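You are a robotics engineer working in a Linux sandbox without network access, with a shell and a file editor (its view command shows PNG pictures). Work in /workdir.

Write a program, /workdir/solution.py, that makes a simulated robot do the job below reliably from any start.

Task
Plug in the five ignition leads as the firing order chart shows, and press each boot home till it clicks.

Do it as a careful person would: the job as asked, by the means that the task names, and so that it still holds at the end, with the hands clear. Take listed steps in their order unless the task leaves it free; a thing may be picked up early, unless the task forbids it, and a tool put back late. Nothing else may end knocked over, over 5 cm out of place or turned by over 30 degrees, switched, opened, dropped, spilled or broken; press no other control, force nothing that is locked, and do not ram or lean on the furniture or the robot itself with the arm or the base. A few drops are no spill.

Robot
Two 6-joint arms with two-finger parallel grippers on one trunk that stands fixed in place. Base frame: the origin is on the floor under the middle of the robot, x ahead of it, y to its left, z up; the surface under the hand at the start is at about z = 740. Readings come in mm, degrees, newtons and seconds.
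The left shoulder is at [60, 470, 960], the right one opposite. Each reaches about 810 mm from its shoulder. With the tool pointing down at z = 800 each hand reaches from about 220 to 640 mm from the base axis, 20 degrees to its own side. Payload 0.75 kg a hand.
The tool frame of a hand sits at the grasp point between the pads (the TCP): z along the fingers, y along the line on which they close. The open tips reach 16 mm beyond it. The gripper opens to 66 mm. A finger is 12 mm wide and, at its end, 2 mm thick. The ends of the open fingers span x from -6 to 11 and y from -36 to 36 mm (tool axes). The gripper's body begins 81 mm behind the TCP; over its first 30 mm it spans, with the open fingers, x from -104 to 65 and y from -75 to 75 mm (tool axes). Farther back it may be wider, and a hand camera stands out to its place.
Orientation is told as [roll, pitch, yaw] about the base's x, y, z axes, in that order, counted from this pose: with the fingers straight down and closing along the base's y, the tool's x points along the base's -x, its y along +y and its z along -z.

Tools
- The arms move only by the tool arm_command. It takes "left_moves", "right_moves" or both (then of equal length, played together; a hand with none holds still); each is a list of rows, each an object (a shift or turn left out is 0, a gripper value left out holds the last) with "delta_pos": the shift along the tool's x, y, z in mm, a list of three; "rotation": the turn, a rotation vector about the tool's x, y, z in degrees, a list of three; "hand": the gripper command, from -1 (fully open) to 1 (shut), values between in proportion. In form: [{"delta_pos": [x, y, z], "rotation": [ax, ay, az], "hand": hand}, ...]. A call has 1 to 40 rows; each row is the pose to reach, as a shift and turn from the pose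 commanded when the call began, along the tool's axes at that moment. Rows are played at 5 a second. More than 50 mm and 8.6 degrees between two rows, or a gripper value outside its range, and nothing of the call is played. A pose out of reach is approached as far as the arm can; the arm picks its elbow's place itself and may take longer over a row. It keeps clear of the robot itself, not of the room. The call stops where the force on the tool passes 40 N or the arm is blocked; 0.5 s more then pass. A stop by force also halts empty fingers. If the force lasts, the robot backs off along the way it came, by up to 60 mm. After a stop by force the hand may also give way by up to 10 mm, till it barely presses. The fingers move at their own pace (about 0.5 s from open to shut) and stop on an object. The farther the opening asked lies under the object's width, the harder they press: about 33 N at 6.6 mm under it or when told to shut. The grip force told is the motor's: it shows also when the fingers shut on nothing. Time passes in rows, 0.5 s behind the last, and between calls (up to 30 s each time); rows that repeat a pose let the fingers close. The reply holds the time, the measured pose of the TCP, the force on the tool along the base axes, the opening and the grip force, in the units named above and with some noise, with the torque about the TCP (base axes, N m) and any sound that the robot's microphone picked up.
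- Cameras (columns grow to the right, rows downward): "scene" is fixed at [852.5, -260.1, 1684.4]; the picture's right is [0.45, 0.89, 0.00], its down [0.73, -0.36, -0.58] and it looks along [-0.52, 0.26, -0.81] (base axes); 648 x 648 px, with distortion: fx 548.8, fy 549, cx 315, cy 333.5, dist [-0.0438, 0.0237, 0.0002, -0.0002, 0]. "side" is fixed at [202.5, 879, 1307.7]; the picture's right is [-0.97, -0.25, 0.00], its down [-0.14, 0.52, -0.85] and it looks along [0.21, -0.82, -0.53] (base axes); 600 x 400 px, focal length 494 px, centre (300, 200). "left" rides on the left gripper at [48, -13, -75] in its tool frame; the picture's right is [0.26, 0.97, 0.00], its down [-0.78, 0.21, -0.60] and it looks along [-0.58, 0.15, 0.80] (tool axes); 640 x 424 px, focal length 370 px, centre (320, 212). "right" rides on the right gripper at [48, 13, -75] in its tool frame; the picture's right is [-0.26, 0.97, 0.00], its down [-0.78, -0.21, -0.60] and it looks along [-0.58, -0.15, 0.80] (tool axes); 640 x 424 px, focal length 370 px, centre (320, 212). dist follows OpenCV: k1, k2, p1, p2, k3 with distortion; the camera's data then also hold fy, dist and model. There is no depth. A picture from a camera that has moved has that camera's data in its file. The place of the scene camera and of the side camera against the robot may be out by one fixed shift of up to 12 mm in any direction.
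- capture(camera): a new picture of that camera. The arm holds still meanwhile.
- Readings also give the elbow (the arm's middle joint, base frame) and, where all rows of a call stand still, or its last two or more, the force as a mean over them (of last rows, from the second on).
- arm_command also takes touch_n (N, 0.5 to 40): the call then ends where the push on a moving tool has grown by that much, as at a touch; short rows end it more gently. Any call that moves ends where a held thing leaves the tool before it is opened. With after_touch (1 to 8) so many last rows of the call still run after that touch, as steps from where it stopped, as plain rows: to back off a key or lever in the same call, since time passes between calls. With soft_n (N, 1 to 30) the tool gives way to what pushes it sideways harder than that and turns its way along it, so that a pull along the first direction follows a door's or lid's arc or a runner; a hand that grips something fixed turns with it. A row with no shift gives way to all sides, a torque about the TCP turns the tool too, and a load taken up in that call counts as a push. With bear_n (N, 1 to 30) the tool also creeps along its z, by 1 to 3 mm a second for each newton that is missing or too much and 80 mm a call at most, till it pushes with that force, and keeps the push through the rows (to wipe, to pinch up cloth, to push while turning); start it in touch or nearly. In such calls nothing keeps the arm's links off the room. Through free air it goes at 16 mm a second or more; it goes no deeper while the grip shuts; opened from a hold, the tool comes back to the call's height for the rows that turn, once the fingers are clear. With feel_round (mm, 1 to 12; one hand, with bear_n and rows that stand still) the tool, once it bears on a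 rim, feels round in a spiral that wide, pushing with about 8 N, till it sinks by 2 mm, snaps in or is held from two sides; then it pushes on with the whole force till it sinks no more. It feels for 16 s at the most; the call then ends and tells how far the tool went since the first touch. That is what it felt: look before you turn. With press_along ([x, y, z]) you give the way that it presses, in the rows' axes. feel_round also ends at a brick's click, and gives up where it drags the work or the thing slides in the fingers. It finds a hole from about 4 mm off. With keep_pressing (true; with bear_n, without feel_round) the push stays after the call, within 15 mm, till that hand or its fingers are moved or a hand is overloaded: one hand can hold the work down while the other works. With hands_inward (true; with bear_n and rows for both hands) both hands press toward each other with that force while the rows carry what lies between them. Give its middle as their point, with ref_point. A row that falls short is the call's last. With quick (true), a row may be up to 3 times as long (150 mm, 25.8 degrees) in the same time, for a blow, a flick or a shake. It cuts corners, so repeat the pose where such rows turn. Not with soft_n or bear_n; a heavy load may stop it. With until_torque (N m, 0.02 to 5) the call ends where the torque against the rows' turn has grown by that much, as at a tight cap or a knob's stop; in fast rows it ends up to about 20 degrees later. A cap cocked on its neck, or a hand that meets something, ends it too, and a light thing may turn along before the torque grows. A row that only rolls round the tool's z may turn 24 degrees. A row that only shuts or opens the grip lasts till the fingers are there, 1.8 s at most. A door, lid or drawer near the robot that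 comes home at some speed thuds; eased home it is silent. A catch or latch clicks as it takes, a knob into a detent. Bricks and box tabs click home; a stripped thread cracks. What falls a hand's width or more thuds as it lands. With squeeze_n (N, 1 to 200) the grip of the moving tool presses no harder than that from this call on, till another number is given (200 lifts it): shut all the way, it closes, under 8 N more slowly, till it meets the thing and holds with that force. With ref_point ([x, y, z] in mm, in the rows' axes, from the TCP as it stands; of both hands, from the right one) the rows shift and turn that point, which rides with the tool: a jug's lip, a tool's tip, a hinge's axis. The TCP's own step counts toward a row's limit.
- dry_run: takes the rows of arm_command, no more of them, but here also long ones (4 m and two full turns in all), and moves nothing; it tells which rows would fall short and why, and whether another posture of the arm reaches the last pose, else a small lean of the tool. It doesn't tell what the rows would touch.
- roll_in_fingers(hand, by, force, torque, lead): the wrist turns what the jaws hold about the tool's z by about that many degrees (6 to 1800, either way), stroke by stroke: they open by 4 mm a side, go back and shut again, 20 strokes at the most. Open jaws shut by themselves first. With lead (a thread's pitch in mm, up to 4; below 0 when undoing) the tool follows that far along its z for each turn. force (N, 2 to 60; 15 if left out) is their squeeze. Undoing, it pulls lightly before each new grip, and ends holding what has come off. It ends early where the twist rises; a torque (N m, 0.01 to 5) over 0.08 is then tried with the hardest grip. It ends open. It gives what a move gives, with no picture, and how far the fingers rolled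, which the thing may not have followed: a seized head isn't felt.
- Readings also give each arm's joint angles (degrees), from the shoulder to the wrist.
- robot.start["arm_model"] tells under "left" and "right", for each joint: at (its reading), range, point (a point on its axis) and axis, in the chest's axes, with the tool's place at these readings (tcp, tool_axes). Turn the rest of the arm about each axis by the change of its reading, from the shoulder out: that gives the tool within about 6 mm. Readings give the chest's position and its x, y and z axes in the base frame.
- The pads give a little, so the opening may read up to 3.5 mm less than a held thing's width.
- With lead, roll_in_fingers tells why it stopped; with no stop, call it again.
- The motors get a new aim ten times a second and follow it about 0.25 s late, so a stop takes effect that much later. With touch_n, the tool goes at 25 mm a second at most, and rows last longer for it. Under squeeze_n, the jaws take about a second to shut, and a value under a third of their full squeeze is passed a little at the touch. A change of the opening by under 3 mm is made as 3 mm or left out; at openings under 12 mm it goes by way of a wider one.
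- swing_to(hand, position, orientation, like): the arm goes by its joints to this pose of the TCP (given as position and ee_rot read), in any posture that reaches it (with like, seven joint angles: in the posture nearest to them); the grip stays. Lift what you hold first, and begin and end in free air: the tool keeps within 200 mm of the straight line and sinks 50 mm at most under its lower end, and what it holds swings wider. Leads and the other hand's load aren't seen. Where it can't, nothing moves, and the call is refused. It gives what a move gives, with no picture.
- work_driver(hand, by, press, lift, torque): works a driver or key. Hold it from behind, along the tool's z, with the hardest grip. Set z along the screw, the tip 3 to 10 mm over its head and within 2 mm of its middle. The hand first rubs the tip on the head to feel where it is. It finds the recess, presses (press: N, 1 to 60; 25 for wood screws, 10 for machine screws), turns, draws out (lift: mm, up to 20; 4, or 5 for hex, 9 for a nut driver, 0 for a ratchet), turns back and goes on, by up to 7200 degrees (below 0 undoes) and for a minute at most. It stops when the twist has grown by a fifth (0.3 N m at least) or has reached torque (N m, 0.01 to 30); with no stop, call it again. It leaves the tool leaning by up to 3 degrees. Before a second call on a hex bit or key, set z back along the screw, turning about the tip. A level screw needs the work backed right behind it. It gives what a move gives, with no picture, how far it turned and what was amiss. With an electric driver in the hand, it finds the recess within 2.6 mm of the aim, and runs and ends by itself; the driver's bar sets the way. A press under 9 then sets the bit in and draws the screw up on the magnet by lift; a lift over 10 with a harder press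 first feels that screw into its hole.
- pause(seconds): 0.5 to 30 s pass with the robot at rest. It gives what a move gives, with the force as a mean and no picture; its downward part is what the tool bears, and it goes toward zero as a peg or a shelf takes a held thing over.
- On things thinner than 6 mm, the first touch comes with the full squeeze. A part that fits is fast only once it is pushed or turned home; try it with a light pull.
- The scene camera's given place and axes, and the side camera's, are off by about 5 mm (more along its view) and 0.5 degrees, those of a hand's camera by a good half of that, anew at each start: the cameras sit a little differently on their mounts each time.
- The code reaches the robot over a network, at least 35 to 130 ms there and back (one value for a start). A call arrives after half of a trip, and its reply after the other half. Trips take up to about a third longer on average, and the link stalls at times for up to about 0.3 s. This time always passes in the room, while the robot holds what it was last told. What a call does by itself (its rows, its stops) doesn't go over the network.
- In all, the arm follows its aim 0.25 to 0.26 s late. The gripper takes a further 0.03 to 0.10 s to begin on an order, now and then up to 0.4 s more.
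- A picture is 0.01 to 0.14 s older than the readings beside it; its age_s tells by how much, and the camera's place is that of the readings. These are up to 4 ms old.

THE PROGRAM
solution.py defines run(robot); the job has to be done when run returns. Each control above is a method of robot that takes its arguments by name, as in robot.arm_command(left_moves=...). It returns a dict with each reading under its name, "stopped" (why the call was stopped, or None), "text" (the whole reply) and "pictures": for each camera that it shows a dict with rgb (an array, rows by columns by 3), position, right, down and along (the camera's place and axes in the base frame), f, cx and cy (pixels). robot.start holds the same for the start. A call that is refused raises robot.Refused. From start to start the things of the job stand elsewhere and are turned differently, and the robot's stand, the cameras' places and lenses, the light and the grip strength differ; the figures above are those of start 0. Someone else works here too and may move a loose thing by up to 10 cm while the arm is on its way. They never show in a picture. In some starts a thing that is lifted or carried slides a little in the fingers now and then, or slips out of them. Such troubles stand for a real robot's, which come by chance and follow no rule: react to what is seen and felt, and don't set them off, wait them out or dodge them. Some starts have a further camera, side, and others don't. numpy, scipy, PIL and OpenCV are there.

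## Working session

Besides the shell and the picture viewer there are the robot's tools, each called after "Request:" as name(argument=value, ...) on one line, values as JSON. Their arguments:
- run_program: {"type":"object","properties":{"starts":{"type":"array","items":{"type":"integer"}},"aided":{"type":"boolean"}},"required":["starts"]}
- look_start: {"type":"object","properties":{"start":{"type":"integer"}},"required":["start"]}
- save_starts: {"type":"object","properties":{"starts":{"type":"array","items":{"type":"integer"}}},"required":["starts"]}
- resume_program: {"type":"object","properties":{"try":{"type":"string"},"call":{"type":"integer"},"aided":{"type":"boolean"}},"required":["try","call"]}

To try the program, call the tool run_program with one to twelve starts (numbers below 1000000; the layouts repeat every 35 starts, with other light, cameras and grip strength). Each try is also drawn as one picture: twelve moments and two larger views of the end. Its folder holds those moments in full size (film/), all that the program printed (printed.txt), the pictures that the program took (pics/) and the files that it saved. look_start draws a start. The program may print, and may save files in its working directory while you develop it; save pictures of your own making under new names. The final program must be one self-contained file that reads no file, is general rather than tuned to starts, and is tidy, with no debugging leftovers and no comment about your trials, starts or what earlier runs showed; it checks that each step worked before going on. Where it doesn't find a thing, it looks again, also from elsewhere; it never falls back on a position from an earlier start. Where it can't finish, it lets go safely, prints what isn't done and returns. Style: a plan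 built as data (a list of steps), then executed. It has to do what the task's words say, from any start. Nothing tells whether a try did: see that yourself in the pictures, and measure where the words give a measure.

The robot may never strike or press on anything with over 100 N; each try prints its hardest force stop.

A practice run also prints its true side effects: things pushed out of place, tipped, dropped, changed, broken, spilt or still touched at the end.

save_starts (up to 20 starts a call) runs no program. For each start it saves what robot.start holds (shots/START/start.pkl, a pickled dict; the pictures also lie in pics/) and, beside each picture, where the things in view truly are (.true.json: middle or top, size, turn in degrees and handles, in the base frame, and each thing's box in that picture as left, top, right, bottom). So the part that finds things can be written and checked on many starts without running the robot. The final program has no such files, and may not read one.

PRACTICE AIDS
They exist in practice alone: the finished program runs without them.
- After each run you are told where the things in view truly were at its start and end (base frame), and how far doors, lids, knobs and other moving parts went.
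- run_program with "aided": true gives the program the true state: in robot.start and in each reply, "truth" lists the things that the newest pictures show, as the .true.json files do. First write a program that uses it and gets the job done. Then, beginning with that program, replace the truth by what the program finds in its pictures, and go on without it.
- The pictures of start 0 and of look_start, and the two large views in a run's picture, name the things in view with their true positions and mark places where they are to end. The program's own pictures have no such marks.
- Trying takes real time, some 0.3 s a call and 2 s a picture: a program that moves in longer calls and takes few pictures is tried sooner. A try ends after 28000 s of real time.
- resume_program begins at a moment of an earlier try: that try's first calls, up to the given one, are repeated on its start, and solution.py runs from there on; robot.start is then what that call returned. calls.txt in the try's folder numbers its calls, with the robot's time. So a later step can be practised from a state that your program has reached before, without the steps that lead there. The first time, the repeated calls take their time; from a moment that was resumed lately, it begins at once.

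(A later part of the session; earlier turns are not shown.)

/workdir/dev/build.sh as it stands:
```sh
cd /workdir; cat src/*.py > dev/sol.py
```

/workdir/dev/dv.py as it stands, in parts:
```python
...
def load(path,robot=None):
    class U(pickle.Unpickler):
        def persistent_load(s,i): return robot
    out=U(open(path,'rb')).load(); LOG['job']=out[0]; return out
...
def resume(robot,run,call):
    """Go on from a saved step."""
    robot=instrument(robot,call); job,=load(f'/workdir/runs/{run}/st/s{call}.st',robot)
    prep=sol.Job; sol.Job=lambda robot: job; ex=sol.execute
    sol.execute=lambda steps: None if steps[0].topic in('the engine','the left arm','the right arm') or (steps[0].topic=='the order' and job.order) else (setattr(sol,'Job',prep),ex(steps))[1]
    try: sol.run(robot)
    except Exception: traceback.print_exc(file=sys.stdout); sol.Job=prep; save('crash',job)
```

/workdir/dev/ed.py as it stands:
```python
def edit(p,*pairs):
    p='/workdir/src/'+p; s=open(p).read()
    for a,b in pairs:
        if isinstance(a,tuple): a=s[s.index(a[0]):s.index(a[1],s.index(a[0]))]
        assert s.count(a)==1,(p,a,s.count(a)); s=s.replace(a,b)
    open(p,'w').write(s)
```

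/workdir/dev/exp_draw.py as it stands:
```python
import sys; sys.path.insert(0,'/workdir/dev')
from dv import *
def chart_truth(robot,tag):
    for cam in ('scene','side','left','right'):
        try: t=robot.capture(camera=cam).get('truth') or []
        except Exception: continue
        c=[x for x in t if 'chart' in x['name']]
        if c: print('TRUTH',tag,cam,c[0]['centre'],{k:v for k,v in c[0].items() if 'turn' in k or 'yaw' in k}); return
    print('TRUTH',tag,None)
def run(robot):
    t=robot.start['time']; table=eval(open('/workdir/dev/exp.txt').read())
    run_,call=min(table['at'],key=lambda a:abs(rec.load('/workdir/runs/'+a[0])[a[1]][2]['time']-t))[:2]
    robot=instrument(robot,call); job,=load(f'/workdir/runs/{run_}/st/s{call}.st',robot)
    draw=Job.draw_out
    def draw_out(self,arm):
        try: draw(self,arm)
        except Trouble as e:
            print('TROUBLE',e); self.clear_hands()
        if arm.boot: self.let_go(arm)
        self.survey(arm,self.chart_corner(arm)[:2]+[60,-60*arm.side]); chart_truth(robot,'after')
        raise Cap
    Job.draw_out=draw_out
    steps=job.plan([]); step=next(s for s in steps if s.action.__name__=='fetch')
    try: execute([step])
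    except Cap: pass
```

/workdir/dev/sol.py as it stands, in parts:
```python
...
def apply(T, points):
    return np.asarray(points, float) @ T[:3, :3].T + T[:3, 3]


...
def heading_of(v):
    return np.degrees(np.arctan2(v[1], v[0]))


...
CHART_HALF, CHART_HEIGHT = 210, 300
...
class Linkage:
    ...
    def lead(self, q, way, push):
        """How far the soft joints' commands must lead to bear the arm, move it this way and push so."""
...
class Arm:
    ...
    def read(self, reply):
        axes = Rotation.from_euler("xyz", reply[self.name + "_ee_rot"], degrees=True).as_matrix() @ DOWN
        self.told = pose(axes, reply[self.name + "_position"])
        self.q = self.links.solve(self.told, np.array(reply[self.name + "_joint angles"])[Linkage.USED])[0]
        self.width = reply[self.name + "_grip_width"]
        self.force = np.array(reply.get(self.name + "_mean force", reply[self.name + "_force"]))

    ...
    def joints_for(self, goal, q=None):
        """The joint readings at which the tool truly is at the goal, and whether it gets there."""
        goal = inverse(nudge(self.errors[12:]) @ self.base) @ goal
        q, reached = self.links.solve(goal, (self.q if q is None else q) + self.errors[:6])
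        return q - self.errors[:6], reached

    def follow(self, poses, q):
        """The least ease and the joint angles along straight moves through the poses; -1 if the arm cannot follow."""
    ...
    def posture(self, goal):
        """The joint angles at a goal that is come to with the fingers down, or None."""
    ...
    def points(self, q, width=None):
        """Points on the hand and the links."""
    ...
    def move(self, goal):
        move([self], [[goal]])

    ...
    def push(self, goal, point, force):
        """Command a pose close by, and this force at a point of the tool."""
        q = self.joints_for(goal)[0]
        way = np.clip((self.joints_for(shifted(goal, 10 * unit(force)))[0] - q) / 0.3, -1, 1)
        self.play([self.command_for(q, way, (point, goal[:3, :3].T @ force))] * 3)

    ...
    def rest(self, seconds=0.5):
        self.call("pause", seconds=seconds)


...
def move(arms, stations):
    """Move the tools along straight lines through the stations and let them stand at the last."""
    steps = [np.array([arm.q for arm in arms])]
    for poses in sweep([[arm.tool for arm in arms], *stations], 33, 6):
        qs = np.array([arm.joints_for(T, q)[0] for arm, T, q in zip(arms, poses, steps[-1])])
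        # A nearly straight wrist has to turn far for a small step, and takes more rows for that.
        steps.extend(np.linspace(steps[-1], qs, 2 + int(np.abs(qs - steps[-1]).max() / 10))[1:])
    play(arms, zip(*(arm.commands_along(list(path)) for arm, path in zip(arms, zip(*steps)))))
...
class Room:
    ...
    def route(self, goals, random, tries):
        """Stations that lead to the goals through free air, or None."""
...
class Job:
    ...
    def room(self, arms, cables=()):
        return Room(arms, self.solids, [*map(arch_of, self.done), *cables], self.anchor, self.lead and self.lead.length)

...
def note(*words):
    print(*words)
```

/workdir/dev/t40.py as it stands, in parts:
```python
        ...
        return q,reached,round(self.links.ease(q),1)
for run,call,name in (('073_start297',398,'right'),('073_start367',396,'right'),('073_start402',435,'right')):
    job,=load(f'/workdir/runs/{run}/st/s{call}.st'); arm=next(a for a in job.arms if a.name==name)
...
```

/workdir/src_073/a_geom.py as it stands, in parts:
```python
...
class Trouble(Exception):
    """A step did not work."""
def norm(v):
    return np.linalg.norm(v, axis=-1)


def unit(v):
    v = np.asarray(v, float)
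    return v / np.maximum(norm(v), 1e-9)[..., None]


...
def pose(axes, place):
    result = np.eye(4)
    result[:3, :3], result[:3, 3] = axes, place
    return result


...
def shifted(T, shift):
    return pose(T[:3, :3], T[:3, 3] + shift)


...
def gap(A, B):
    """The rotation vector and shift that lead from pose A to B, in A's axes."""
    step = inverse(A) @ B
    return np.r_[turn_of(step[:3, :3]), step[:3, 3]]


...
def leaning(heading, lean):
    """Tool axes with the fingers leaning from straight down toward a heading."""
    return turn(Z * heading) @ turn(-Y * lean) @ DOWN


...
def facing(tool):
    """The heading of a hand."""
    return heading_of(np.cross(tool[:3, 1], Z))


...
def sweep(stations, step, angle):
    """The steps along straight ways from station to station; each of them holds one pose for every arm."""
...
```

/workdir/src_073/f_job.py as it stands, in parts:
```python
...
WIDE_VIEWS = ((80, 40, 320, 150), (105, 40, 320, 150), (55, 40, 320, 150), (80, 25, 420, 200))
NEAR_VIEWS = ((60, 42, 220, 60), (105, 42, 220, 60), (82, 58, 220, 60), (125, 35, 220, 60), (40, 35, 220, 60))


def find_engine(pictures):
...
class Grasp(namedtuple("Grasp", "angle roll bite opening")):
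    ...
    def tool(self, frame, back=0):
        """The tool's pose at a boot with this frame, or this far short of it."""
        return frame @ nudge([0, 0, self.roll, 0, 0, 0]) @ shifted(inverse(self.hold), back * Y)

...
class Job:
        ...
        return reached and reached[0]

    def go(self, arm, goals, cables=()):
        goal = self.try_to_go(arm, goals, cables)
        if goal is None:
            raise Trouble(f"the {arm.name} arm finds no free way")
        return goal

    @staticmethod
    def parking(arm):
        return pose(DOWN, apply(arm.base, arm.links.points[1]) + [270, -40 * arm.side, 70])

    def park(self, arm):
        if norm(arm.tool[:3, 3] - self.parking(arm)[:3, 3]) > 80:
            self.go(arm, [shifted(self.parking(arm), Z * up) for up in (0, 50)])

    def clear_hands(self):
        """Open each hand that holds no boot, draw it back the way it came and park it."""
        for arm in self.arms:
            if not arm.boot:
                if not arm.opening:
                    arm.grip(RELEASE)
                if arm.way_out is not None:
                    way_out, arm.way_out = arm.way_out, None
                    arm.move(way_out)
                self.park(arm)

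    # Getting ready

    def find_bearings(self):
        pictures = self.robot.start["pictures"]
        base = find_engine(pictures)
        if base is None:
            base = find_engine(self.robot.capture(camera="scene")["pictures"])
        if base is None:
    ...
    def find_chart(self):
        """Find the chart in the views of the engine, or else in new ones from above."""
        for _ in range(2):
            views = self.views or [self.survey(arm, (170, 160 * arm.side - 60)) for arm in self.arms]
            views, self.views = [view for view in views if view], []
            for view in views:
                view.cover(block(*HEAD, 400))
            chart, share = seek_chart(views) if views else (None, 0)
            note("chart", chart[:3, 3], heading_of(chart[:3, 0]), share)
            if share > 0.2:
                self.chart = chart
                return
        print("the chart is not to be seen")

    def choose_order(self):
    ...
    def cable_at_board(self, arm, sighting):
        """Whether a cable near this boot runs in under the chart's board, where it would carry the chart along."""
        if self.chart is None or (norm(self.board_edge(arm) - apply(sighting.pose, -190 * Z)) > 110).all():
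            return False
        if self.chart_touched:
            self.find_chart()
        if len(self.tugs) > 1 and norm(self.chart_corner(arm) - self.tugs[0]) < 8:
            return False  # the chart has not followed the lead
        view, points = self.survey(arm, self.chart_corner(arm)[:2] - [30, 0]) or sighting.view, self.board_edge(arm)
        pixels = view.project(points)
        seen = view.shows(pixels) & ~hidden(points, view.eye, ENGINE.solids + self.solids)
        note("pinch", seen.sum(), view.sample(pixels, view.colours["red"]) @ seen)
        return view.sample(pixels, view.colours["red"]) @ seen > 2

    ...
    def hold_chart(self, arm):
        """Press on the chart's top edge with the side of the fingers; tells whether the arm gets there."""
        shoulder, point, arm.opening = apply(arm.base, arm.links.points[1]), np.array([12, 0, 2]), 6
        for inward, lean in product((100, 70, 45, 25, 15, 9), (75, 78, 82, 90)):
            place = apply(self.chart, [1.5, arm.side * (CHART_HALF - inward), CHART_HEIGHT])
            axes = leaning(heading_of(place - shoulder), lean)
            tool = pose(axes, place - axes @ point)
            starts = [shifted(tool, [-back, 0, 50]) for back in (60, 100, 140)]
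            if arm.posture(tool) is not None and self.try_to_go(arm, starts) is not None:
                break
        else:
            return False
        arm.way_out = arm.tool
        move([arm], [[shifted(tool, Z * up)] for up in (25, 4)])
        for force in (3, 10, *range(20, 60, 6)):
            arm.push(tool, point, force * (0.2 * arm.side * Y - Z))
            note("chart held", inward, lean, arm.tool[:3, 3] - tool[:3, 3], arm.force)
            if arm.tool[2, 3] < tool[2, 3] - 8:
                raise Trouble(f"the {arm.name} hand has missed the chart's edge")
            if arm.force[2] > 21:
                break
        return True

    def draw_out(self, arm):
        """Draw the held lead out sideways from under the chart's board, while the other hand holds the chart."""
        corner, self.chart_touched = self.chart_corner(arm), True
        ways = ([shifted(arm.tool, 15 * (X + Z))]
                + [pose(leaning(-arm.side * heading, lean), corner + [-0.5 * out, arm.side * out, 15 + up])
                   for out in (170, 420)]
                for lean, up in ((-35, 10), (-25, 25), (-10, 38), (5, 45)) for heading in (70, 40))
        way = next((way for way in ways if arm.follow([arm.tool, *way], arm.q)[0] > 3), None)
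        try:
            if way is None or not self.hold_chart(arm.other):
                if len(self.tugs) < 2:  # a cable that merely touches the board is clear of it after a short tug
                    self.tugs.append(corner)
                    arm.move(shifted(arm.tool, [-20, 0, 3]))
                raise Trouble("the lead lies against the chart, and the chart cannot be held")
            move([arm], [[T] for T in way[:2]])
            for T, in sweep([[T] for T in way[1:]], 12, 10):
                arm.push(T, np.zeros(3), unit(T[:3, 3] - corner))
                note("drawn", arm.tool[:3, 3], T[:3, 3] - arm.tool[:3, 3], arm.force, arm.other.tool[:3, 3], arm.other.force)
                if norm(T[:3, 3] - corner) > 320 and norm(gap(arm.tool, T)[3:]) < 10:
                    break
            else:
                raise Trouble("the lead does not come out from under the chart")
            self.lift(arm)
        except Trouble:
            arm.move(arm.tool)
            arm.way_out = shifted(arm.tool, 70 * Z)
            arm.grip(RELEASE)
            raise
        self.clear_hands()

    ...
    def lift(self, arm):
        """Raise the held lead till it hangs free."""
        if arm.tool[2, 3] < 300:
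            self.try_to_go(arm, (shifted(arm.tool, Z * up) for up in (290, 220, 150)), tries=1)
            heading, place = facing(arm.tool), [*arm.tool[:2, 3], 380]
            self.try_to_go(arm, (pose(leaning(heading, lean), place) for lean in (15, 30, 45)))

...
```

```bash
cd /workdir; for r in 064_start142 068_start142 068_start177 064_start130 064_start147; do echo == $r; grep -E "pinch|outer|chart|drawn" runs/$r/log.txt | cut -c1-150 | head -14; done; cd dev; cat > t41.py <<'E'
from dv import *
for run,lo,hi in (('073_start297',420,428),('073_start297',462,472),('073_start367',418,428),('073_start367',458,467)):
    R=rec.load('/workdir/runs/'+run)
    for k in range(lo,hi):
        n,kw,r=R[k]
        if n=='arm_command' and 'left_moves' in kw: print(run,k,np.round(kw['left_moves'][-1]['delta_pos']),kw['left_moves'][-1]['hand'],r['left_position'],r['left_force'])
E
python3 t41.py
```

```text
== 064_start142
== the chart find_chart call 39 t=75 cpu=9
chart [ 198.7 -182.3 6.3] 1.6 0.52
v25@125 pinch 165 54.47
v26@127 outer False [([ -4.21, -315.84, 9.21], 0.77, np.False_), ([ -4.65, -316. , 8.23], 0.79, np.False_)]
red lead 4: the lead lies against the chart, and the chart cannot be held
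v61@336 chart [ 198. -182.3 6.3] 1.32 0.25
v62@338 pinch 165 16.74
v63@340 outer False [([ -9.47, -365.39, 9.13], 0.87, np.False_), ([ -9.25, -365.76, 8.5 ], 0.97, np.False_)]
red lead 2: the lead lies against the chart, and the chart cannot be held
v68@359 chart [ 198. -182.3 6.3] 1.32 0.24
== 068_start142
== the chart find_chart call 39 t=75 cpu=9
chart [ 198.7 -182.3 6.3] 1.6 0.52
v25@123 pinch 165 53.67
v26@125 outer False [([ -3.95, -315.51, 8.82], 0.75, np.False_), ([ -3.93, -315.51, 8.46], 0.78, np.False_)]
v57@303 pinch 165 53.97
v58@305 outer False [([ 11.75, -366.17, 8.95], 0.51, np.False_), ([ 7.31, -367.46, 8.35], 0.97, np.False_)]
v80@415 pinch 165 54.54
v81@417 outer False [([ 11.99, -365.95, 9.47], 0.48, np.False_), ([ 6.9 , -367.12, 8.48], 0.91, np.False_)]
red lead 1: the lead lies against the chart, and the chart cannot be held
v91@449 chart [ 198.7 -181.7 6.3] 1.35 0.25
v92@451 pinch 165 9.74
v93@453 outer False [([ -5.86, -365.87, 8.7 ], 0.53, np.False_), ([ -6.21, -365.91, 8.86], 0.45, np.False_)]
red lead 1: the lead lies against the chart, and the chart cannot be held
v103@488 chart [ 198. -183. 6.3] 1.6 0.24
== 068_start177
== the chart find_chart call 39 t=74 cpu=9
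chart [ 198.7 -182.3 6.3] 1.6 0.50
v25@130 pinch 165 52.43
v26@132 outer False [([ -4.3 , -315.7 , 8.57], 0.82, np.False_), ([ -4.36, -315.96, 8.83], 0.91, np.False_)]
v60@320 pinch 165 52.15
v61@322 outer False [([ 7.35, -366.36, 8.12], 1.0, np.False_), ([ 7.34, -366.3 , 8.47], 0.99, np.False_)]
v83@451 pinch 165 48.04
v84@453 outer False [([ 7.95, -366.42, 8.04], 1.0, np.False_), ([ 6.96, -366.5 , 8.24], 1.0, np.False_)]
red lead 1: the lead lies against the chart, and the chart cannot be held
v94@489 chart [ 198. -182.3 6.3] 1.32 0.25
v95@491 pinch 165 9.04
v96@493 outer False [([ -10.09, -364.72, 7.69], 0.99, np.False_), ([ -10.51, -364.82, 9.11], 0.99, np.False_)]
red lead 1: the lead lies against the chart, and the chart cannot be held
v106@527 chart [ 197.3 -182.3 6.3] 1.6 0.25
== 064_start130
== the chart find_chart call 39 t=74 cpu=9
chart [205.7 34.4 6.3] 7.60 0.46
v26@131 pinch 165 0.0
v69@396 pinch 165 0.0
== 064_start147
== the chart find_chart call 39 t=77 cpu=8
chart [181.4 -46.7 6.3] -3.04 0.47
v71@399 pinch 45 0.0
073_start297 420 [0. 1. 0.] -0.030303030303030276 [382.5, 368.8, 785.4] [-3.7, 1.2, -0.9]
073_start297 421 [-1. -1. -1.] -0.030303030303030276 [386.1, 366.3, 786.3] [6.0, -1.5, -3.5]
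073_start297 422 [0. 0. 0.] -0.030303030303030276 [384.0, 366.8, 785.9] [-0.9, 0.3, -2.2]
073_start297 424 [-14.  -1.  24.] -0.030303030303030276 [384.8, 366.2, 759.0] [-1.5, 0.8, -0.3]
073_start297 425 [0. 0. 0.] 1.0 [384.9, 366.2, 759.1] [1.1, -1.0, 0.1]
073_start297 426 [20.  0.  7.] 1.0 [365.4, 365.6, 762.1] [-2.1, 0.9, -1.3]
073_start297 427 [-0. -1. -0.] 1.0 [366.3, 365.7, 761.9] [4.8, -1.5, -1.5]
073_start297 462 [ 1. -0.  0.] -0.030303030303030276 [376.4, 365.2, 786.9] [4.5, -1.5, -2.1]
073_start297 463 [0. 0. 1.] -0.030303030303030276 [374.5, 365.9, 786.3] [1.3, -0.2, -0.4]
073_start297 465 [-13.  -1.  24.] -0.030303030303030276 [374.5, 367.0, 758.4] [1.8, 0.1, -2.0]
073_start297 466 [-0. -0. -0.] -0.030303030303030276 [376.6, 364.9, 759.3] [2.5, -1.1, -1.4]
073_start297 467 [0. 0. 1.] -0.030303030303030276 [374.5, 364.6, 758.1] [2.9, -2.4, -1.8]
073_start297 468 [0. 0. 0.] 1.0 [375.0, 364.5, 757.7] [6.2, -1.3, 0.1]
073_start297 469 [19. -2.  8.] 1.0 [355.7, 364.0, 762.8] [2.9, -1.1, 0.2]
073_start297 470 [ 0. -1. -2.] 1.0 [355.8, 364.2, 762.8] [0.7, 0.0, -1.9]
073_start297 471 [0. 0. 0.] 0.1515151515151515 [355.7, 364.1, 762.9] [3.1, -1.1, -0.7]
073_start367 418 [-0. -1.  1.] -0.030303030303030276 [386.5, 365.5, 785.8] [1.7, -0.2, -0.9]
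073_start367 419 [1. 0. 0.] -0.030303030303030276 [386.5, 366.7, 786.4] [2.5, -0.5, -0.8]
073_start367 420 [ 0. -0.  0.] -0.030303030303030276 [384.6, 366.0, 786.2] [2.3, -0.8, -0.7]
073_start367 422 [-14.  -1.  24.] -0.030303030303030276 [385.8, 366.4, 758.2] [2.6, -1.1, -1.3]
073_start367 423 [0. 0. 0.] 1.0 [385.8, 367.3, 758.3] [1.4, -1.0, -0.6]
073_start367 424 [19.  1.  8.] 1.0 [367.0, 368.1, 762.0] [1.9, -0.9, -0.8]
073_start367 425 [-1.  1. -1.] 1.0 [367.2, 368.2, 762.1] [-2.1, 1.1, -0.8]
073_start367 426 [0. 0. 0.] 0.1515151515151515 [367.2, 368.5, 762.2] [-0.2, 0.4, -1.1]
073_start367 427 [ 33.   3. -62.] 0.1515151515151515 [368.1, 369.0, 832.1] [-1.4, 0.6, -0.8]
073_start367 458 [-1.  0. -0.] -0.030303030303030276 [376.7, 371.9, 785.1] [2.2, -0.7, -2.6]
073_start367 459 [ 0. -1. -1.] -0.030303030303030276 [377.3, 369.7, 787.4] [-2.9, 0.5, -0.5]
073_start367 461 [-14.  -1.  24.] -0.030303030303030276 [376.3, 369.7, 758.6] [-3.4, 0.3, -0.7]
073_start367 462 [0. 0. 0.] 1.0 [376.6, 369.7, 758.7] [-2.8, 0.2, -0.3]
073_start367 463 [19. -2.  8.] 1.0 [362.3, 369.3, 762.7] [4.3, -1.0, -0.9]
073_start367 464 [-5.  0. -4.] 1.0 [362.8, 369.4, 762.6] [-2.5, 0.0, -0.6]
073_start367 465 [0. 0. 0.] 0.1515151515151515 [362.9, 369.3, 762.7] [-3.1, 0.0, -1.1]
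073_start367 466 [ 33.   2. -62.] 0.1515151515151515 [363.0, 369.8, 831.7] [1.3, -0.5, -2.3]
```

```bash
cd /workdir/dev; cat > /tmp/e.py <<'E'
from ed import edit
edit('f_job.py',
('''            if share > 0.2:
                self.chart = chart
                return
        print("the chart is not to be seen")
''','''            if share > (0.12 if self.chart_touched else 0.2):
                self.chart = chart
                return
        if self.chart_touched:
            raise Trouble("the chart is no longer to be seen")
        print("the chart is not to be seen")
'''),
('''self.tugs[0]) < 8:''','''self.tugs[0]) < 4:'''),
('''product((100, 70, 45, 25, 15, 9), (75, 78, 82, 90)):''','''product((100, 70, 45, 25, 15, 9), range(75, 91)):'''),
('''            starts = [shifted(tool, [-back, 0, 50]) for back in (60, 100, 140)]
''','''            starts = [pose(leaning(facing(tool), lean - 15), tool[:3, 3] + [-back, 0, 50]) for back in (60, 100, 140)]
'''),
('''    def draw_out(self, arm):
''','''    @staticmethod
    def pull(arm, way, corner):
        """Pull steadily away from the chart's corner, and wait for the cable wherever the hand lags far behind."""
        waits = 0
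        for T, in sweep([[T] for T in way], 8, 10):
            arm.push(T, np.zeros(3), unit(T[:3, 3] - corner))
            while norm(gap(arm.tool, T)[3:]) > MOST_LAG and waits < 40:
                arm.rest(3)
                waits += 1
            lag = norm(gap(arm.tool, T)[3:])
            note("drawn", waits, arm.tool[:3, 3], round(lag), arm.force, arm.other.tool[:3, 3], arm.other.force)
            if lag > MOST_LAG or arm.other.force[2] < 10:
                break
            if lag < 10 and norm(T[:3, 3] - corner) > 320:
                return
        raise Trouble("the lead does not come out from under the chart")

    def draw_out(self, arm):
'''),
(('''            for T, in sweep([[T] for T in way[1:]], 12, 10):''','''            self.lift(arm)
        except Trouble:'''),'''            self.pull(arm, way[1:], corner)
'''),
('''NEAR_VIEWS = ((60, 42, 220, 60), (105, 42, 220, 60), (82, 58, 220, 60), (125, 35, 220, 60), (40, 35, 220, 60))
''','''NEAR_VIEWS = ((60, 42, 220, 60), (105, 42, 220, 60), (82, 58, 220, 60), (125, 35, 220, 60), (40, 35, 220, 60))
MOST_LAG = 46  # how far a pulling hand may trail its command; much more, and the robot takes the arm for blocked
'''))
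E
cat ed.py; python3 - <<'E'
import sys; sys.path.insert(0,'.'); exec(open('/tmp/e.py').read())
E
grep -n "def facing" -A4 ../src/a_geom.py; grep -n "def draw_out" -A26 ../src/f_job.py
```

```text
def edit(p,*pairs):
    p='/workdir/src/'+p; s=open(p).read()
    for a,b in pairs:
        if isinstance(a,tuple): a=s[s.index(a[0]):s.index(a[1],s.index(a[0]))]
        assert s.count(a)==1,(p,a,s.count(a)); s=s.replace(a,b)
    open(p,'w').write(s)
91:def facing(tool):
92-    """The heading of a hand."""
93-    return heading_of(np.cross(tool[:3, 1], Z))
94-
95-
421:    def draw_out(self, arm):
422-        """Draw the held lead out sideways from under the chart's board, while the other hand holds the chart."""
423-        corner, self.chart_touched = self.chart_corner(arm), True
424-        ways = ([shifted(arm.tool, 15 * (X + Z))]
425-                + [pose(leaning(-arm.side * heading, lean), corner + [-0.5 * out, arm.side * out, 15 + up])
426-                   for out in (170, 420)]
427-                for lean, up in ((-35, 10), (-25, 25), (-10, 38), (5, 45)) for heading in (70, 40))
428-        way = next((way for way in ways if arm.follow([arm.tool, *way], arm.q)[0] > 3), None)
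429-        try:
430-            if way is None or not self.hold_chart(arm.other):
431-                if len(self.tugs) < 2:  # a cable that merely touches the board is clear of it after a short tug
432-                    self.tugs.append(corner)
433-                    arm.move(shifted(arm.tool, [-20, 0, 3]))
434-                raise Trouble("the lead lies against the chart, and the chart cannot be held")
435-            move([arm], [[T] for T in way[:2]])
436-            self.pull(arm, way[1:], corner)
437-            self.lift(arm)
438-        except Trouble:
439-            arm.move(arm.tool)
440-            arm.way_out = shifted(arm.tool, 70 * Z)
441-            arm.grip(RELEASE)
442-            raise
443-        self.clear_hands()
444-
445-    def close(self, end, hold):
446-        arm, opening = end.arm, end.arm.opening
447-        arm.grip(0)
```

```bash
cd /workdir; sh dev/build.sh; cp dev/exp_draw.py solution.py; cd dev; cat > t42.py <<'E'
from dv import *
np.set_printoptions(suppress=True,precision=0,linewidth=200)
for run,call,name in (('073_start297',398,'right'),('073_start367',396,'right'),('073_start402',435,'right'),('073_start332',358,'right'),('068_start122',222,'right'),('068_start198',427,'left'),('068_start157',421,'right'),('068_start192',378,'right')):
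    job,=load(f'/workdir/runs/{run}/st/s{call}.st'); arm=next(a for a in job.arms if a.name==name)
    shoulder, point, arm.opening = apply(arm.base, arm.links.points[1]), np.array([12, 0, 2]), 6
    for dy in (0,10,20):
      chart=shifted(job.chart,dy*arm.other.side*Y); t=time.time()
      for inward, lean in product((100, 70, 45, 25, 15, 9), range(75, 91)):
            place = apply(chart, [1.5, arm.side * (CHART_HALF - inward), CHART_HEIGHT])
            axes = leaning(heading_of(place - shoulder), lean)
            tool = pose(axes, place - axes @ point)
            starts = [pose(leaning(facing(tool), lean - 15), tool[:3, 3] + [-back, 0, 50]) for back in (60, 100, 140)]
            q=arm.posture(tool)
            if q is not None:
                ok=[job.room([arm]).route([s],job.random,30) is not None for s in starts]
                s=starts[ok.index(True)] if any(ok) else starts[0]
                e,path=arm.follow([s,shifted(tool,25*Z),shifted(tool,4*Z)],arm.posture(s))
                qc=q+arm.links.lead(q,0,(point,tool[:3,:3].T@(56*(0.2*arm.side*Y-Z))))
                print(run,dy,inward,lean,q,ok,'ease %.1f'%e,qc,'%.1fs'%(time.time()-t)); break
      else: print(run,dy,'none')
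E
python3 t42.py | grep -v "^route"
```

```text
073_start297 0 25 79 [34. 63. 25.  1. 12.  1.] [True, True, True] ease -1.0 [31. 68. 29.  0. 17.  1.] 1.5s
073_start297 10 15 79 [34. 63. 25.  1. 12.  1.] [True, True, True] ease -1.0 [31. 68. 29.  0. 17.  1.] 0.7s
073_start297 20 9 81 [34. 63. 25.  1.  9. -0.] [True, True, True] ease -9.4 [31. 68. 29.  1. 14. -0.] 0.9s
073_start367 0 25 80 [34. 63. 26. -1. 10.  2.] [True, True, True] ease -8.0 [31. 68. 30. -1. 15.  2.] 0.6s
073_start367 10 15 80 [34. 63. 26. -1. 10.  2.] [True, True, True] ease -8.8 [31. 68. 30. -1. 15.  2.] 0.7s
073_start367 20 9 81 [34. 64. 24. -1. 10.  2.] [True, True, True] ease -1.0 [31. 69. 28. -1. 15.  2.] 0.9s
073_start402 0 25 80 [34. 62. 26. -5. 10.  7.] [True, True, True] ease -7.4 [31. 68. 30. -6. 15.  7.] 0.6s
073_start402 10 15 80 [34. 63. 26. -5. 10.  7.] [True, True, True] ease -8.2 [31. 68. 30. -6. 15.  6.] 0.7s
073_start402 20 9 81 [34. 64. 24. -6. 10.  7.] [True, True, True] ease -1.0 [32. 69. 29. -6. 15.  7.] 0.9s
073_start332 0 25 80 [34. 63. 25. -4. 11.  5.] [True, True, True] ease -1.0 [31. 68. 29. -4. 16.  4.] 0.6s
073_start332 10 15 80 [34. 63. 25. -4. 11.  5.] [True, True, True] ease -1.0 [31. 68. 29. -4. 16.  4.] 0.7s
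073_start332 20 none
068_start122 0 25 79 [34. 63. 25. -5. 12.  5.] [True, True, True] ease -1.0 [31. 68. 29. -5. 17.  5.] 0.7s
068_start122 10 15 79 [34. 63. 25. -5. 12.  5.] [True, True, True] ease -1.0 [31. 68. 29. -5. 17.  5.] 0.7s
068_start122 20 9 81 [34. 63. 26. -5.  9.  6.] [True, True, True] ease -8.7 [31. 68. 30. -6. 14.  6.] 0.9s
068_start198 0 70 79 [35. 63. 25. -6. 12.  2.] [True, True, True] ease -11.8 [31. 68. 29. -6. 18.  1.] 0.3s
068_start198 10 45 75 [34. 60. 28. -5. 16.  1.] [True, True, True] ease -4.5 [30. 65. 32. -6. 21.  1.] 0.4s
068_start198 20 45 77 [35. 62. 25. -5. 15.  1.] [True, True, True] ease -1.0 [31. 67. 29. -6. 20.  1.] 0.4s
068_start157 0 25 79 [34. 62. 25. -9. 12. 11.] [True, True, True] ease -10.8 [32. 68. 30. -9. 17. 10.] 0.6s
068_start157 10 15 79 [34. 63. 25. -9. 12. 10.] [True, True, True] ease -1.0 [32. 68. 29. -9. 17. 10.] 0.7s
068_start157 20 9 81 [ 34.  63.  26. -11.   9.  12.] [True, True, True] ease -7.4 [ 32.  68.  30. -11.  14.  12.] 0.9s
068_start192 0 25 79 [34. 63. 25. -5. 12.  6.] [True, True, True] ease -1.0 [31. 68. 29. -5. 17.  6.] 0.6s
068_start192 10 15 79 [34. 63. 24. -5. 12.  6.] [True, True, True] ease -1.0 [31. 68. 28. -5. 17.  6.] 0.7s
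068_start192 20 9 81 [34. 63. 25. -6.  9.  7.] [True, True, True] ease -11.0 [31. 68. 29. -6. 14.  6.] 0.9s
```

Request:
resume_program(try="073_start402", call=435, aided=true)

```text
start 402: the program ran to its end; ended at 963 s after 82 calls; force stops 0; side effects: none; picture: runs/075_start402/film.png
truly, at the start (base frame, mm): red ignition lead middle [531.0, 514.0, 744.0]; red short boot middle [405.0, 499.0, 748.0], turned 108.0 degrees; red long boot middle [410.0, 446.0, 749.0], turned 108.0 degrees; red ignition lead middle [498.0, 339.0, 746.0]; red short boot middle [374.0, 363.0, 748.0], turned 91.0 degrees; red long boot middle [363.0, 311.0, 749.0], turned 90.0 degrees; red ignition lead middle [442.0, -242.0, 744.0]; red short boot middle [326.0, -193.0, 748.0], turned 79.0 degrees; red long boot middle [304.0, -242.0, 749.0], turned 78.0 degrees; red ignition lead middle [477.0, -457.0, 744.0]; red short boot middle [382.0, -374.0, 748.0], turned 60.0 degrees; red long boot middle [346.0, -413.0, 749.0], turned 60.0 degrees; black ignition lead middle [268.0, 86.0, 744.0]; black short boot middle [263.0, 243.0, 748.0], turned 2.0 degrees; black short boot middle [274.0, -71.0, 748.0], turned -178.0 degrees
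truly, at the end (base frame, mm): red ignition lead middle [444.0, 100.0, 949.0]; red short boot middle [372.0, 84.0, 843.0], turned 92.0 degrees; red long boot middle [508.0, 93.0, 811.0], turned -83.0 degrees; red ignition lead middle [470.0, 436.0, 744.0]; red short boot middle [340.0, 374.0, 748.0], turned 117.0 degrees; red long boot middle [444.0, 301.0, 749.0], turned 156.0 degrees; red ignition lead middle [470.0, 69.0, 952.0]; red short boot middle [424.0, 136.0, 843.0], turned 114.0 degrees; red long boot middle [508.0, 7.0, 811.0], turned 97.0 degrees; red ignition lead middle [478.0, 4.0, 950.0]; red short boot middle [424.0, 84.0, 843.0], turned 33.0 degrees; red long boot middle [508.0, -78.0, 811.0], turned 90.0 degrees; black ignition lead middle [395.0, 40.0, 931.0]; black short boot middle [398.0, 110.0, 843.0], turned -15.0 degrees; black short boot middle [398.0, -40.0, 863.0], turned 138.0 degrees; firing order chart middle [669.0, 146.0, 873.0], turned -93.0 degrees
```

```bash
cd /workdir; grep -E "TRUTH|drawn|dwell|TROUBLE|held|stopped|route" runs/075_start402/log.txt | cut -c1-170 | tail -42
```

```text
route ['right'] 1 0 36.66
route ['left'] 1 0 46.18
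route ['left'] 1 0 36.88
route ['right'] 1 0 35.93
route ['left'] 1 0 83.09
route ['left'] 1 0 79.89
route ['left'] 1 0 35.09
route ['left'] 1 0 68.17
route ['right'] 1 0 156.64
chart held 25 80 [-1.86 2.75 -1.78] [ 5.95 4.27 -0.2 ]
chart held 25 80 [-2.01 2.91 -1.96] [-5.14 -1.82 4.44]
chart held 25 80 [-2.17 2.79 -2.24] [ 6.19 8.25 11.24]
chart held 25 80 [-2.89 1.76 -2.25] [ 0.6 2.6 13.44]
chart held 25 80 [-2.69 1.19 -2.48] [ 2.46 4.35 16.13]
chart held 25 80 [-3.04 1.04 -2.67] [ 6.04 9.21 18.95]
chart held 25 80 [-2.94 0.41 -2.88] [ 3.19 5.84 20.93]
chart held 25 80 [-3.09 -1.06 -2.67] [-1.57 4.11 22.09]
drawn 0 [ 78.69 416.97 34.85] 4 [ 9.49 -3.27 -5.52] [ 323.81 -151.27 274.86] [-5.19 1.23 22.13]
drawn 0 [ 76.14 421.1 33.39] 6 [10.45 -4.23 -5.49] [ 323.81 -151.27 274.86] [-4.66 1.99 22.04]
drawn 0 [ 74.42 424.43 32.91] 10 [10.74 -4.85 -5.32] [ 323.81 -151.27 274.86] [-4.52 2.3 22.41]
drawn 0 [ 71.79 425.66 31.77] 15 [11.29 -6.88 -5.58] [ 323.81 -151.27 274.86] [-5.02 2.36 22.43]
drawn 0 [ 69.8 426.91 33.12] 22 [12.11 -9.45 -5.7 ] [ 323.81 -151.27 274.86] [-5.22 1.41 22.5 ]
drawn 0 [ 69.87 430.29 34.61] 26 [ 12.52 -11.49 -5.13] [ 323.83 -151.31 274.85] [-5.64 0.99 22.55]
drawn 0 [ 68.25 434.04 33.94] 30 [ 14.23 -12.69 -5.4 ] [ 323.78 -151.24 274.96] [-4.75 1.49 23.2 ]
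drawn 0 [ 65.01 438.36 33.77] 33 [ 14.45 -13.87 -5.34] [ 323.4 -150.76 275.06] [-5.58 1.82 22.88]
drawn 0 [ 62.67 441.52 33.11] 37 [ 15.34 -15.62 -5.4 ] [ 323.2 -150.56 275.46] [-4.96 1.9 23.08]
drawn 0 [ 59.45 446.44 32.94] 39 [ 14.54 -16.61 -5.37] [ 322.61 -149.96 275.36] [-3.71 3.13 23.02]
drawn 0 [ 59.04 448.5 32.38] 45 [ 15.1 -18.77 -5.6 ] [ 322.51 -149.86 275.46] [-1.7 4.9 23.71]
drawn 1 [ 55.01 460.1 32.49] 41 [ 13.62 -17.5 -5.21] [ 319.01 -143.94 276.39] [-0.77 6.08 23.77]
drawn 6 [ 53.41 462.64 33.62] 46 [ 10.81 -18.7 -3.77] [ 318.28 -143.42 276.47] [-0.66 5.66 23.65]
drawn 15 [ 31.54 516.3 37.02] 7 [ 5.83 -6.42 -1.53] [ 317.98 -142.9 276.07] [-1.74 4.85 23.44]
drawn 15 [ 28.78 520.93 35.44] 4 [ 4.75 -0.55 -1.51] [ 318.05 -142.96 276.09] [-1.91 3.77 23.42]
drawn 15 [ 24.01 527.43 33.47] 3 [ 6.53 -0.14 -3.54] [ 318.14 -143.16 276.09] [-2.42 3.65 23.8 ]
drawn 15 [ 19.57 534.82 31.89] 3 [ 7.8 0. -5.71] [ 318.26 -143.29 276.08] [-2.9 3.91 23.35]
route ['left'] 1 0 92.18
route ['left'] 1 0 64.87
route ['right'] 1 0 156.80
route ['left'] 1 0 119.29
route ['left'] 1 0 105.98
route ['left'] 1 0 71.80
route ['left'] 1 0 86.26
v10@516 TRUTH after scene [669.0, 146.0, 873.0] {'yaw': -93.0}
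```

```bash
cd /workdir/dev; cat > t42.py <<'E'
from dv import *
np.set_printoptions(suppress=True,precision=0,linewidth=200)
for run,call,name in (('073_start297',398,'right'),('073_start367',396,'right'),('068_start198',427,'left'),('068_start157',421,'right')):
    job,=load(f'/workdir/runs/{run}/st/s{call}.st'); arm=next(a for a in job.arms if a.name==name)
    shoulder, point, arm.opening = apply(arm.base, arm.links.points[1]), np.array([12, 0, 2]), 6
    for dy in (0,20):
      chart=shifted(job.chart,dy*arm.other.side*Y); t=time.time()
      for inward, lean in product((100, 70, 45, 25, 15, 9), range(75, 91)):
            place = apply(chart, [1.5, arm.side * (CHART_HALF - inward), CHART_HEIGHT])
            axes = leaning(heading_of(place - shoulder), lean)
            tool = pose(axes, place - axes @ point)
            q=arm.posture(tool)
            if q is not None:
                out=[]
                for less in (15,22,30):
                    s=pose(leaning(facing(tool), lean - less), tool[:3, 3] + [-60, 0, 50]); qs=[arm.posture(s)]
                    if qs[0] is None: out.append((less,None)); continue
                    for T, in sweep([[s],[shifted(tool,25*Z)],[shifted(tool,4*Z)]],10,3): qs.append(arm.joints_for(T,qs[-1])[0])
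                    qs=np.array(qs); out.append((less,'q3>=%.0f q5>=%.0f |q4|<=%.0f'%(qs[:,2].min(),qs[:,4].min(),abs(qs[:,3]).max())))
                print(run,dy,inward,lean,q,out); break
E
python3 t42.py
```

```text
073_start297 0 25 79 [34. 63. 25.  1. 12.  1.] [(15, 'q3>=13 q5>=13 |q4|<=6'), (22, None), (30, None)]
073_start297 20 9 81 [34. 63. 25.  1.  9. -0.] [(15, 'q3>=15 q5>=10 |q4|<=7'), (22, None), (30, None)]
073_start367 0 25 80 [34. 63. 26. -1. 10.  2.] [(15, 'q3>=16 q5>=11 |q4|<=7'), (22, None), (30, None)]
073_start367 20 9 81 [34. 64. 24. -1. 10.  2.] [(15, 'q3>=14 q5>=11 |q4|<=8'), (22, None), (30, None)]
068_start198 0 70 79 [35. 63. 25. -6. 12.  2.] [(15, 'q3>=12 q5>=13 |q4|<=10'), (22, None), (30, None)]
068_start198 20 45 77 [35. 62. 25. -5. 15.  1.] [(15, 'q3>=11 q5>=16 |q4|<=9'), (22, None), (30, None)]
068_start157 0 25 79 [34. 62. 25. -9. 12. 11.] [(15, 'q3>=13 q5>=13 |q4|<=10'), (22, None), (30, None)]
068_start157 20 9 81 [ 34.  63.  26. -11.   9.  12.] [(15, 'q3>=17 q5>=10 |q4|<=11'), (22, None), (30, None)]
```

```bash
cd /workdir/dev; sed -i 's/for less in (15,22,30):/for back,less in ((60,5),(80,8),(100,12),(130,15)):/; s/\[-60, 0, 50\]/[-back, 0, 50]/; s/out.append((less,/out.append((back,/g' t42.py; python3 t42.py | cut -c1-230
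```

```text
073_start297 0 25 79 [34. 63. 25.  1. 12.  1.] [(60, 'q3>=13 q5>=12 |q4|<=14'), (80, 'q3>=13 q5>=12 |q4|<=16'), (100, 'q3>=13 q5>=13 |q4|<=17'), (130, 'q3>=-1 q5>=13 |q4|<=20')]
073_start297 20 9 81 [34. 63. 25.  1.  9. -0.] [(60, 'q3>=15 q5>=9 |q4|<=17'), (80, 'q3>=15 q5>=9 |q4|<=20'), (100, 'q3>=15 q5>=10 |q4|<=20'), (130, 'q3>=15 q5>=10 |q4|<=24')]
073_start367 0 25 80 [34. 63. 26. -1. 10.  2.] [(60, 'q3>=16 q5>=10 |q4|<=17'), (80, 'q3>=16 q5>=11 |q4|<=20'), (100, 'q3>=16 q5>=11 |q4|<=19'), (130, 'q3>=16 q5>=11 |q4|<=23')]
073_start367 20 9 81 [34. 64. 24. -1. 10.  2.] [(60, 'q3>=14 q5>=9 |q4|<=19'), (80, 'q3>=14 q5>=10 |q4|<=22'), (100, 'q3>=14 q5>=11 |q4|<=21'), (130, 'q3>=14 q5>=10 |q4|<=25')]
068_start198 0 70 79 [35. 63. 25. -6. 12.  2.] [(60, 'q3>=12 q5>=13 |q4|<=20'), (80, 'q3>=12 q5>=13 |q4|<=22'), (100, 'q3>=12 q5>=13 |q4|<=21'), (130, 'q3>=12 q5>=13 |q4|<=25')]
068_start198 20 45 77 [35. 62. 25. -5. 15.  1.] [(60, 'q3>=11 q5>=16 |q4|<=17'), (80, 'q3>=11 q5>=16 |q4|<=19'), (100, 'q3>=11 q5>=16 |q4|<=19'), (130, 'q3>=11 q5>=16 |q4|<=22')]
068_start157 0 25 79 [34. 62. 25. -9. 12. 11.] [(60, 'q3>=13 q5>=12 |q4|<=22'), (80, 'q3>=13 q5>=13 |q4|<=24'), (100, 'q3>=13 q5>=13 |q4|<=22'), (130, 'q3>=13 q5>=13 |q4|<=25')]
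068_start157 20 9 81 [ 34.  63.  26. -11.   9.  12.] [(60, 'q3>=17 q5>=9 |q4|<=28'), (80, 'q3>=17 q5>=10 |q4|<=29'), (100, 'q3>=17 q5>=10 |q4|<=26'), (130, 'q3>=17 q5>=10 |q4|<=29')]
```

```bash
cd /workdir/dev; python3 - <<'E'
from ed import edit
edit('f_job.py',
('''lean - 15), tool[:3, 3] + [-back, 0, 50]) for back in (60, 100, 140)]''','''lean - 6), tool[:3, 3] + [-back, 0, 50]) for back in (70, 100, 140)]'''),
('''        move([arm], [[shifted(tool, Z * up)] for up in (25, 4)])
''','''        move([arm], [[pose(leaning(facing(tool), lean + up / 13), tool[:3, 3] + [-up / 8, 0, up])] for up in (25, 4)])
'''))
E
sh build.sh; sed -i 's/for back,less in ((60,5),(80,8),(100,12),(130,15)):/for back,less in ((70,6),(100,6),(140,6)):/; s/\[shifted(tool,25\*Z)\],\[shifted(tool,4\*Z)\]/*[[pose(leaning(facing(tool), lean + up \/ 13), tool[:3, 3] + [-up \/ 8, 0, up])] for up in (25, 4)]/' t42.py; python3 t42.py | cut -c1-230; cp devsol.py ../solution.py
```

```text
073_start297 0 25 79 [34. 63. 25.  1. 12.  1.] [(70, 'q3>=25 q5>=9 |q4|<=16'), (100, None), (140, None)]
073_start297 20 9 81 [34. 63. 25.  1.  9. -0.] [(70, 'q3>=26 q5>=6 |q4|<=20'), (100, None), (140, None)]
073_start367 0 25 80 [34. 63. 26. -1. 10.  2.] [(70, 'q3>=26 q5>=8 |q4|<=20'), (100, None), (140, None)]
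073_start367 20 9 81 [34. 64. 24. -1. 10.  2.] [(70, 'q3>=24 q5>=7 |q4|<=22'), (100, None), (140, None)]
068_start198 0 70 79 [35. 63. 25. -6. 12.  2.] [(70, 'q3>=25 q5>=10 |q4|<=22'), (100, 'q3>=25 q5>=8 |q4|<=41'), (140, 'q3>=25 q5>=5 |q4|<=70')]
068_start198 20 45 77 [35. 62. 25. -5. 15.  1.] [(70, 'q3>=25 q5>=13 |q4|<=19'), (100, 'q3>=25 q5>=10 |q4|<=32'), (140, 'q3>=25 q5>=8 |q4|<=56')]
068_start157 0 25 79 [34. 62. 25. -9. 12. 11.] [(70, 'q3>=26 q5>=10 |q4|<=25'), (100, 'q3>=26 q5>=7 |q4|<=43'), (140, 'q3>=26 q5>=5 |q4|<=70')]
068_start157 20 9 81 [ 34.  63.  26. -11.   9.  12.] [(70, 'q3>=26 q5>=7 |q4|<=31'), (100, None), (140, 'q3>=26 q5>=3 |q4|<=88')]
```

```bash
cd /workdir/dev; python3 - <<'E'
from ed import edit
edit('f_job.py',
('''            starts = [pose(leaning(facing(tool), lean - 6), tool[:3, 3] + [-back, 0, 50]) for back in (70, 100, 140)]
''','''            starts = [pose(leaning(facing(tool), lean - back / 8), apply(tool, -back * Z) + 40 * Z)
                      for back in (70, 100, 140)]
'''))
E
sh build.sh; sed -i 's/s=pose(leaning(facing(tool), lean - less), tool\[:3, 3\] + \[-back, 0, 50\])/s=pose(leaning(facing(tool), lean - back\/8), apply(tool,-back*Z)+40*Z); out.append(job.room([arm]).route([s],job.random,30) is not None)/' t42.py; python3 t42.py | cut -c1-230
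```

```text
route ['right'] 1 0 154.45622496376257
route ['right'] 1 0 141.8494874113631
route ['right'] 1 0 129.0214018022057
073_start297 0 25 79 [34. 63. 25.  1. 12.  1.] [True, (70, 'q3>=25 q5>=10 |q4|<=1'), True, (100, 'q3>=25 q5>=9 |q4|<=1'), True, (140, 'q3>=25 q5>=9 |q4|<=1')]
route ['right'] 1 0 155.2036670548471
route ['right'] 1 0 142.62780871485728
route ['right'] 1 0 129.9435523314345
073_start297 20 9 81 [34. 63. 25.  1.  9. -0.] [True, (70, 'q3>=26 q5>=7 |q4|<=2'), True, (100, 'q3>=26 q5>=6 |q4|<=2'), True, (140, 'q3>=26 q5>=6 |q4|<=2')]
route ['right'] 1 0 154.57395928807406
route ['right'] 1 0 142.01930572999368
route ['right'] 1 0 129.3065226817289
073_start367 0 25 80 [34. 63. 26. -1. 10.  2.] [True, (70, 'q3>=26 q5>=8 |q4|<=2'), True, (100, 'q3>=26 q5>=8 |q4|<=2'), True, (140, 'q3>=26 q5>=7 |q4|<=2')]
route ['right'] 1 0 155.04025005863062
route ['right'] 1 0 142.46737295758172
route ['right'] 1 0 129.80288555326342
073_start367 20 9 81 [34. 64. 24. -1. 10.  2.] [True, (70, 'q3>=24 q5>=7 |q4|<=2'), True, (100, 'q3>=24 q5>=6 |q4|<=2'), True, (140, 'q3>=24 q5>=6 |q4|<=2')]
route ['left'] 1 0 154.45229189150922
route ['left'] 1 0 141.8539769603837
route ['left'] 1 0 129.0358785559393
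068_start198 0 70 79 [35. 63. 25. -6. 12.  2.] [True, (70, 'q3>=25 q5>=11 |q4|<=7'), True, (100, 'q3>=25 q5>=10 |q4|<=7'), True, (140, 'q3>=25 q5>=9 |q4|<=8')]
route ['left'] 1 0 153.80439124869378
route ['left'] 1 0 141.10685225894775
route ['left'] 1 0 128.1431514239636
068_start198 20 45 77 [35. 62. 25. -5. 15.  1.] [True, (70, 'q3>=25 q5>=14 |q4|<=6'), True, (100, 'q3>=25 q5>=13 |q4|<=6'), True, (140, 'q3>=25 q5>=13 |q4|<=7')]
route ['right'] 1 0 154.44041326796201
route ['right'] 1 0 141.85160188959793
route ['right'] 1 0 129.0514066697113
068_start157 0 25 79 [34. 62. 25. -9. 12. 11.] [True, (70, 'q3>=26 q5>=10 |q4|<=11'), True, (100, 'q3>=26 q5>=9 |q4|<=12'), True, (140, 'q3>=26 q5>=9 |q4|<=12')]
route ['right'] 1 0 155.15923499625475
route ['right'] 1 0 142.61726439126588
route ['right'] 1 0 129.98374549885293
068_start157 20 9 81 [ 34.  63.  26. -11.   9.  12.] [True, (70, 'q3>=26 q5>=7 |q4|<=15'), True, (100, 'q3>=26 q5>=6 |q4|<=16'), True, (140, 'q3>=26 q5>=6 |q4|<=17')]
```

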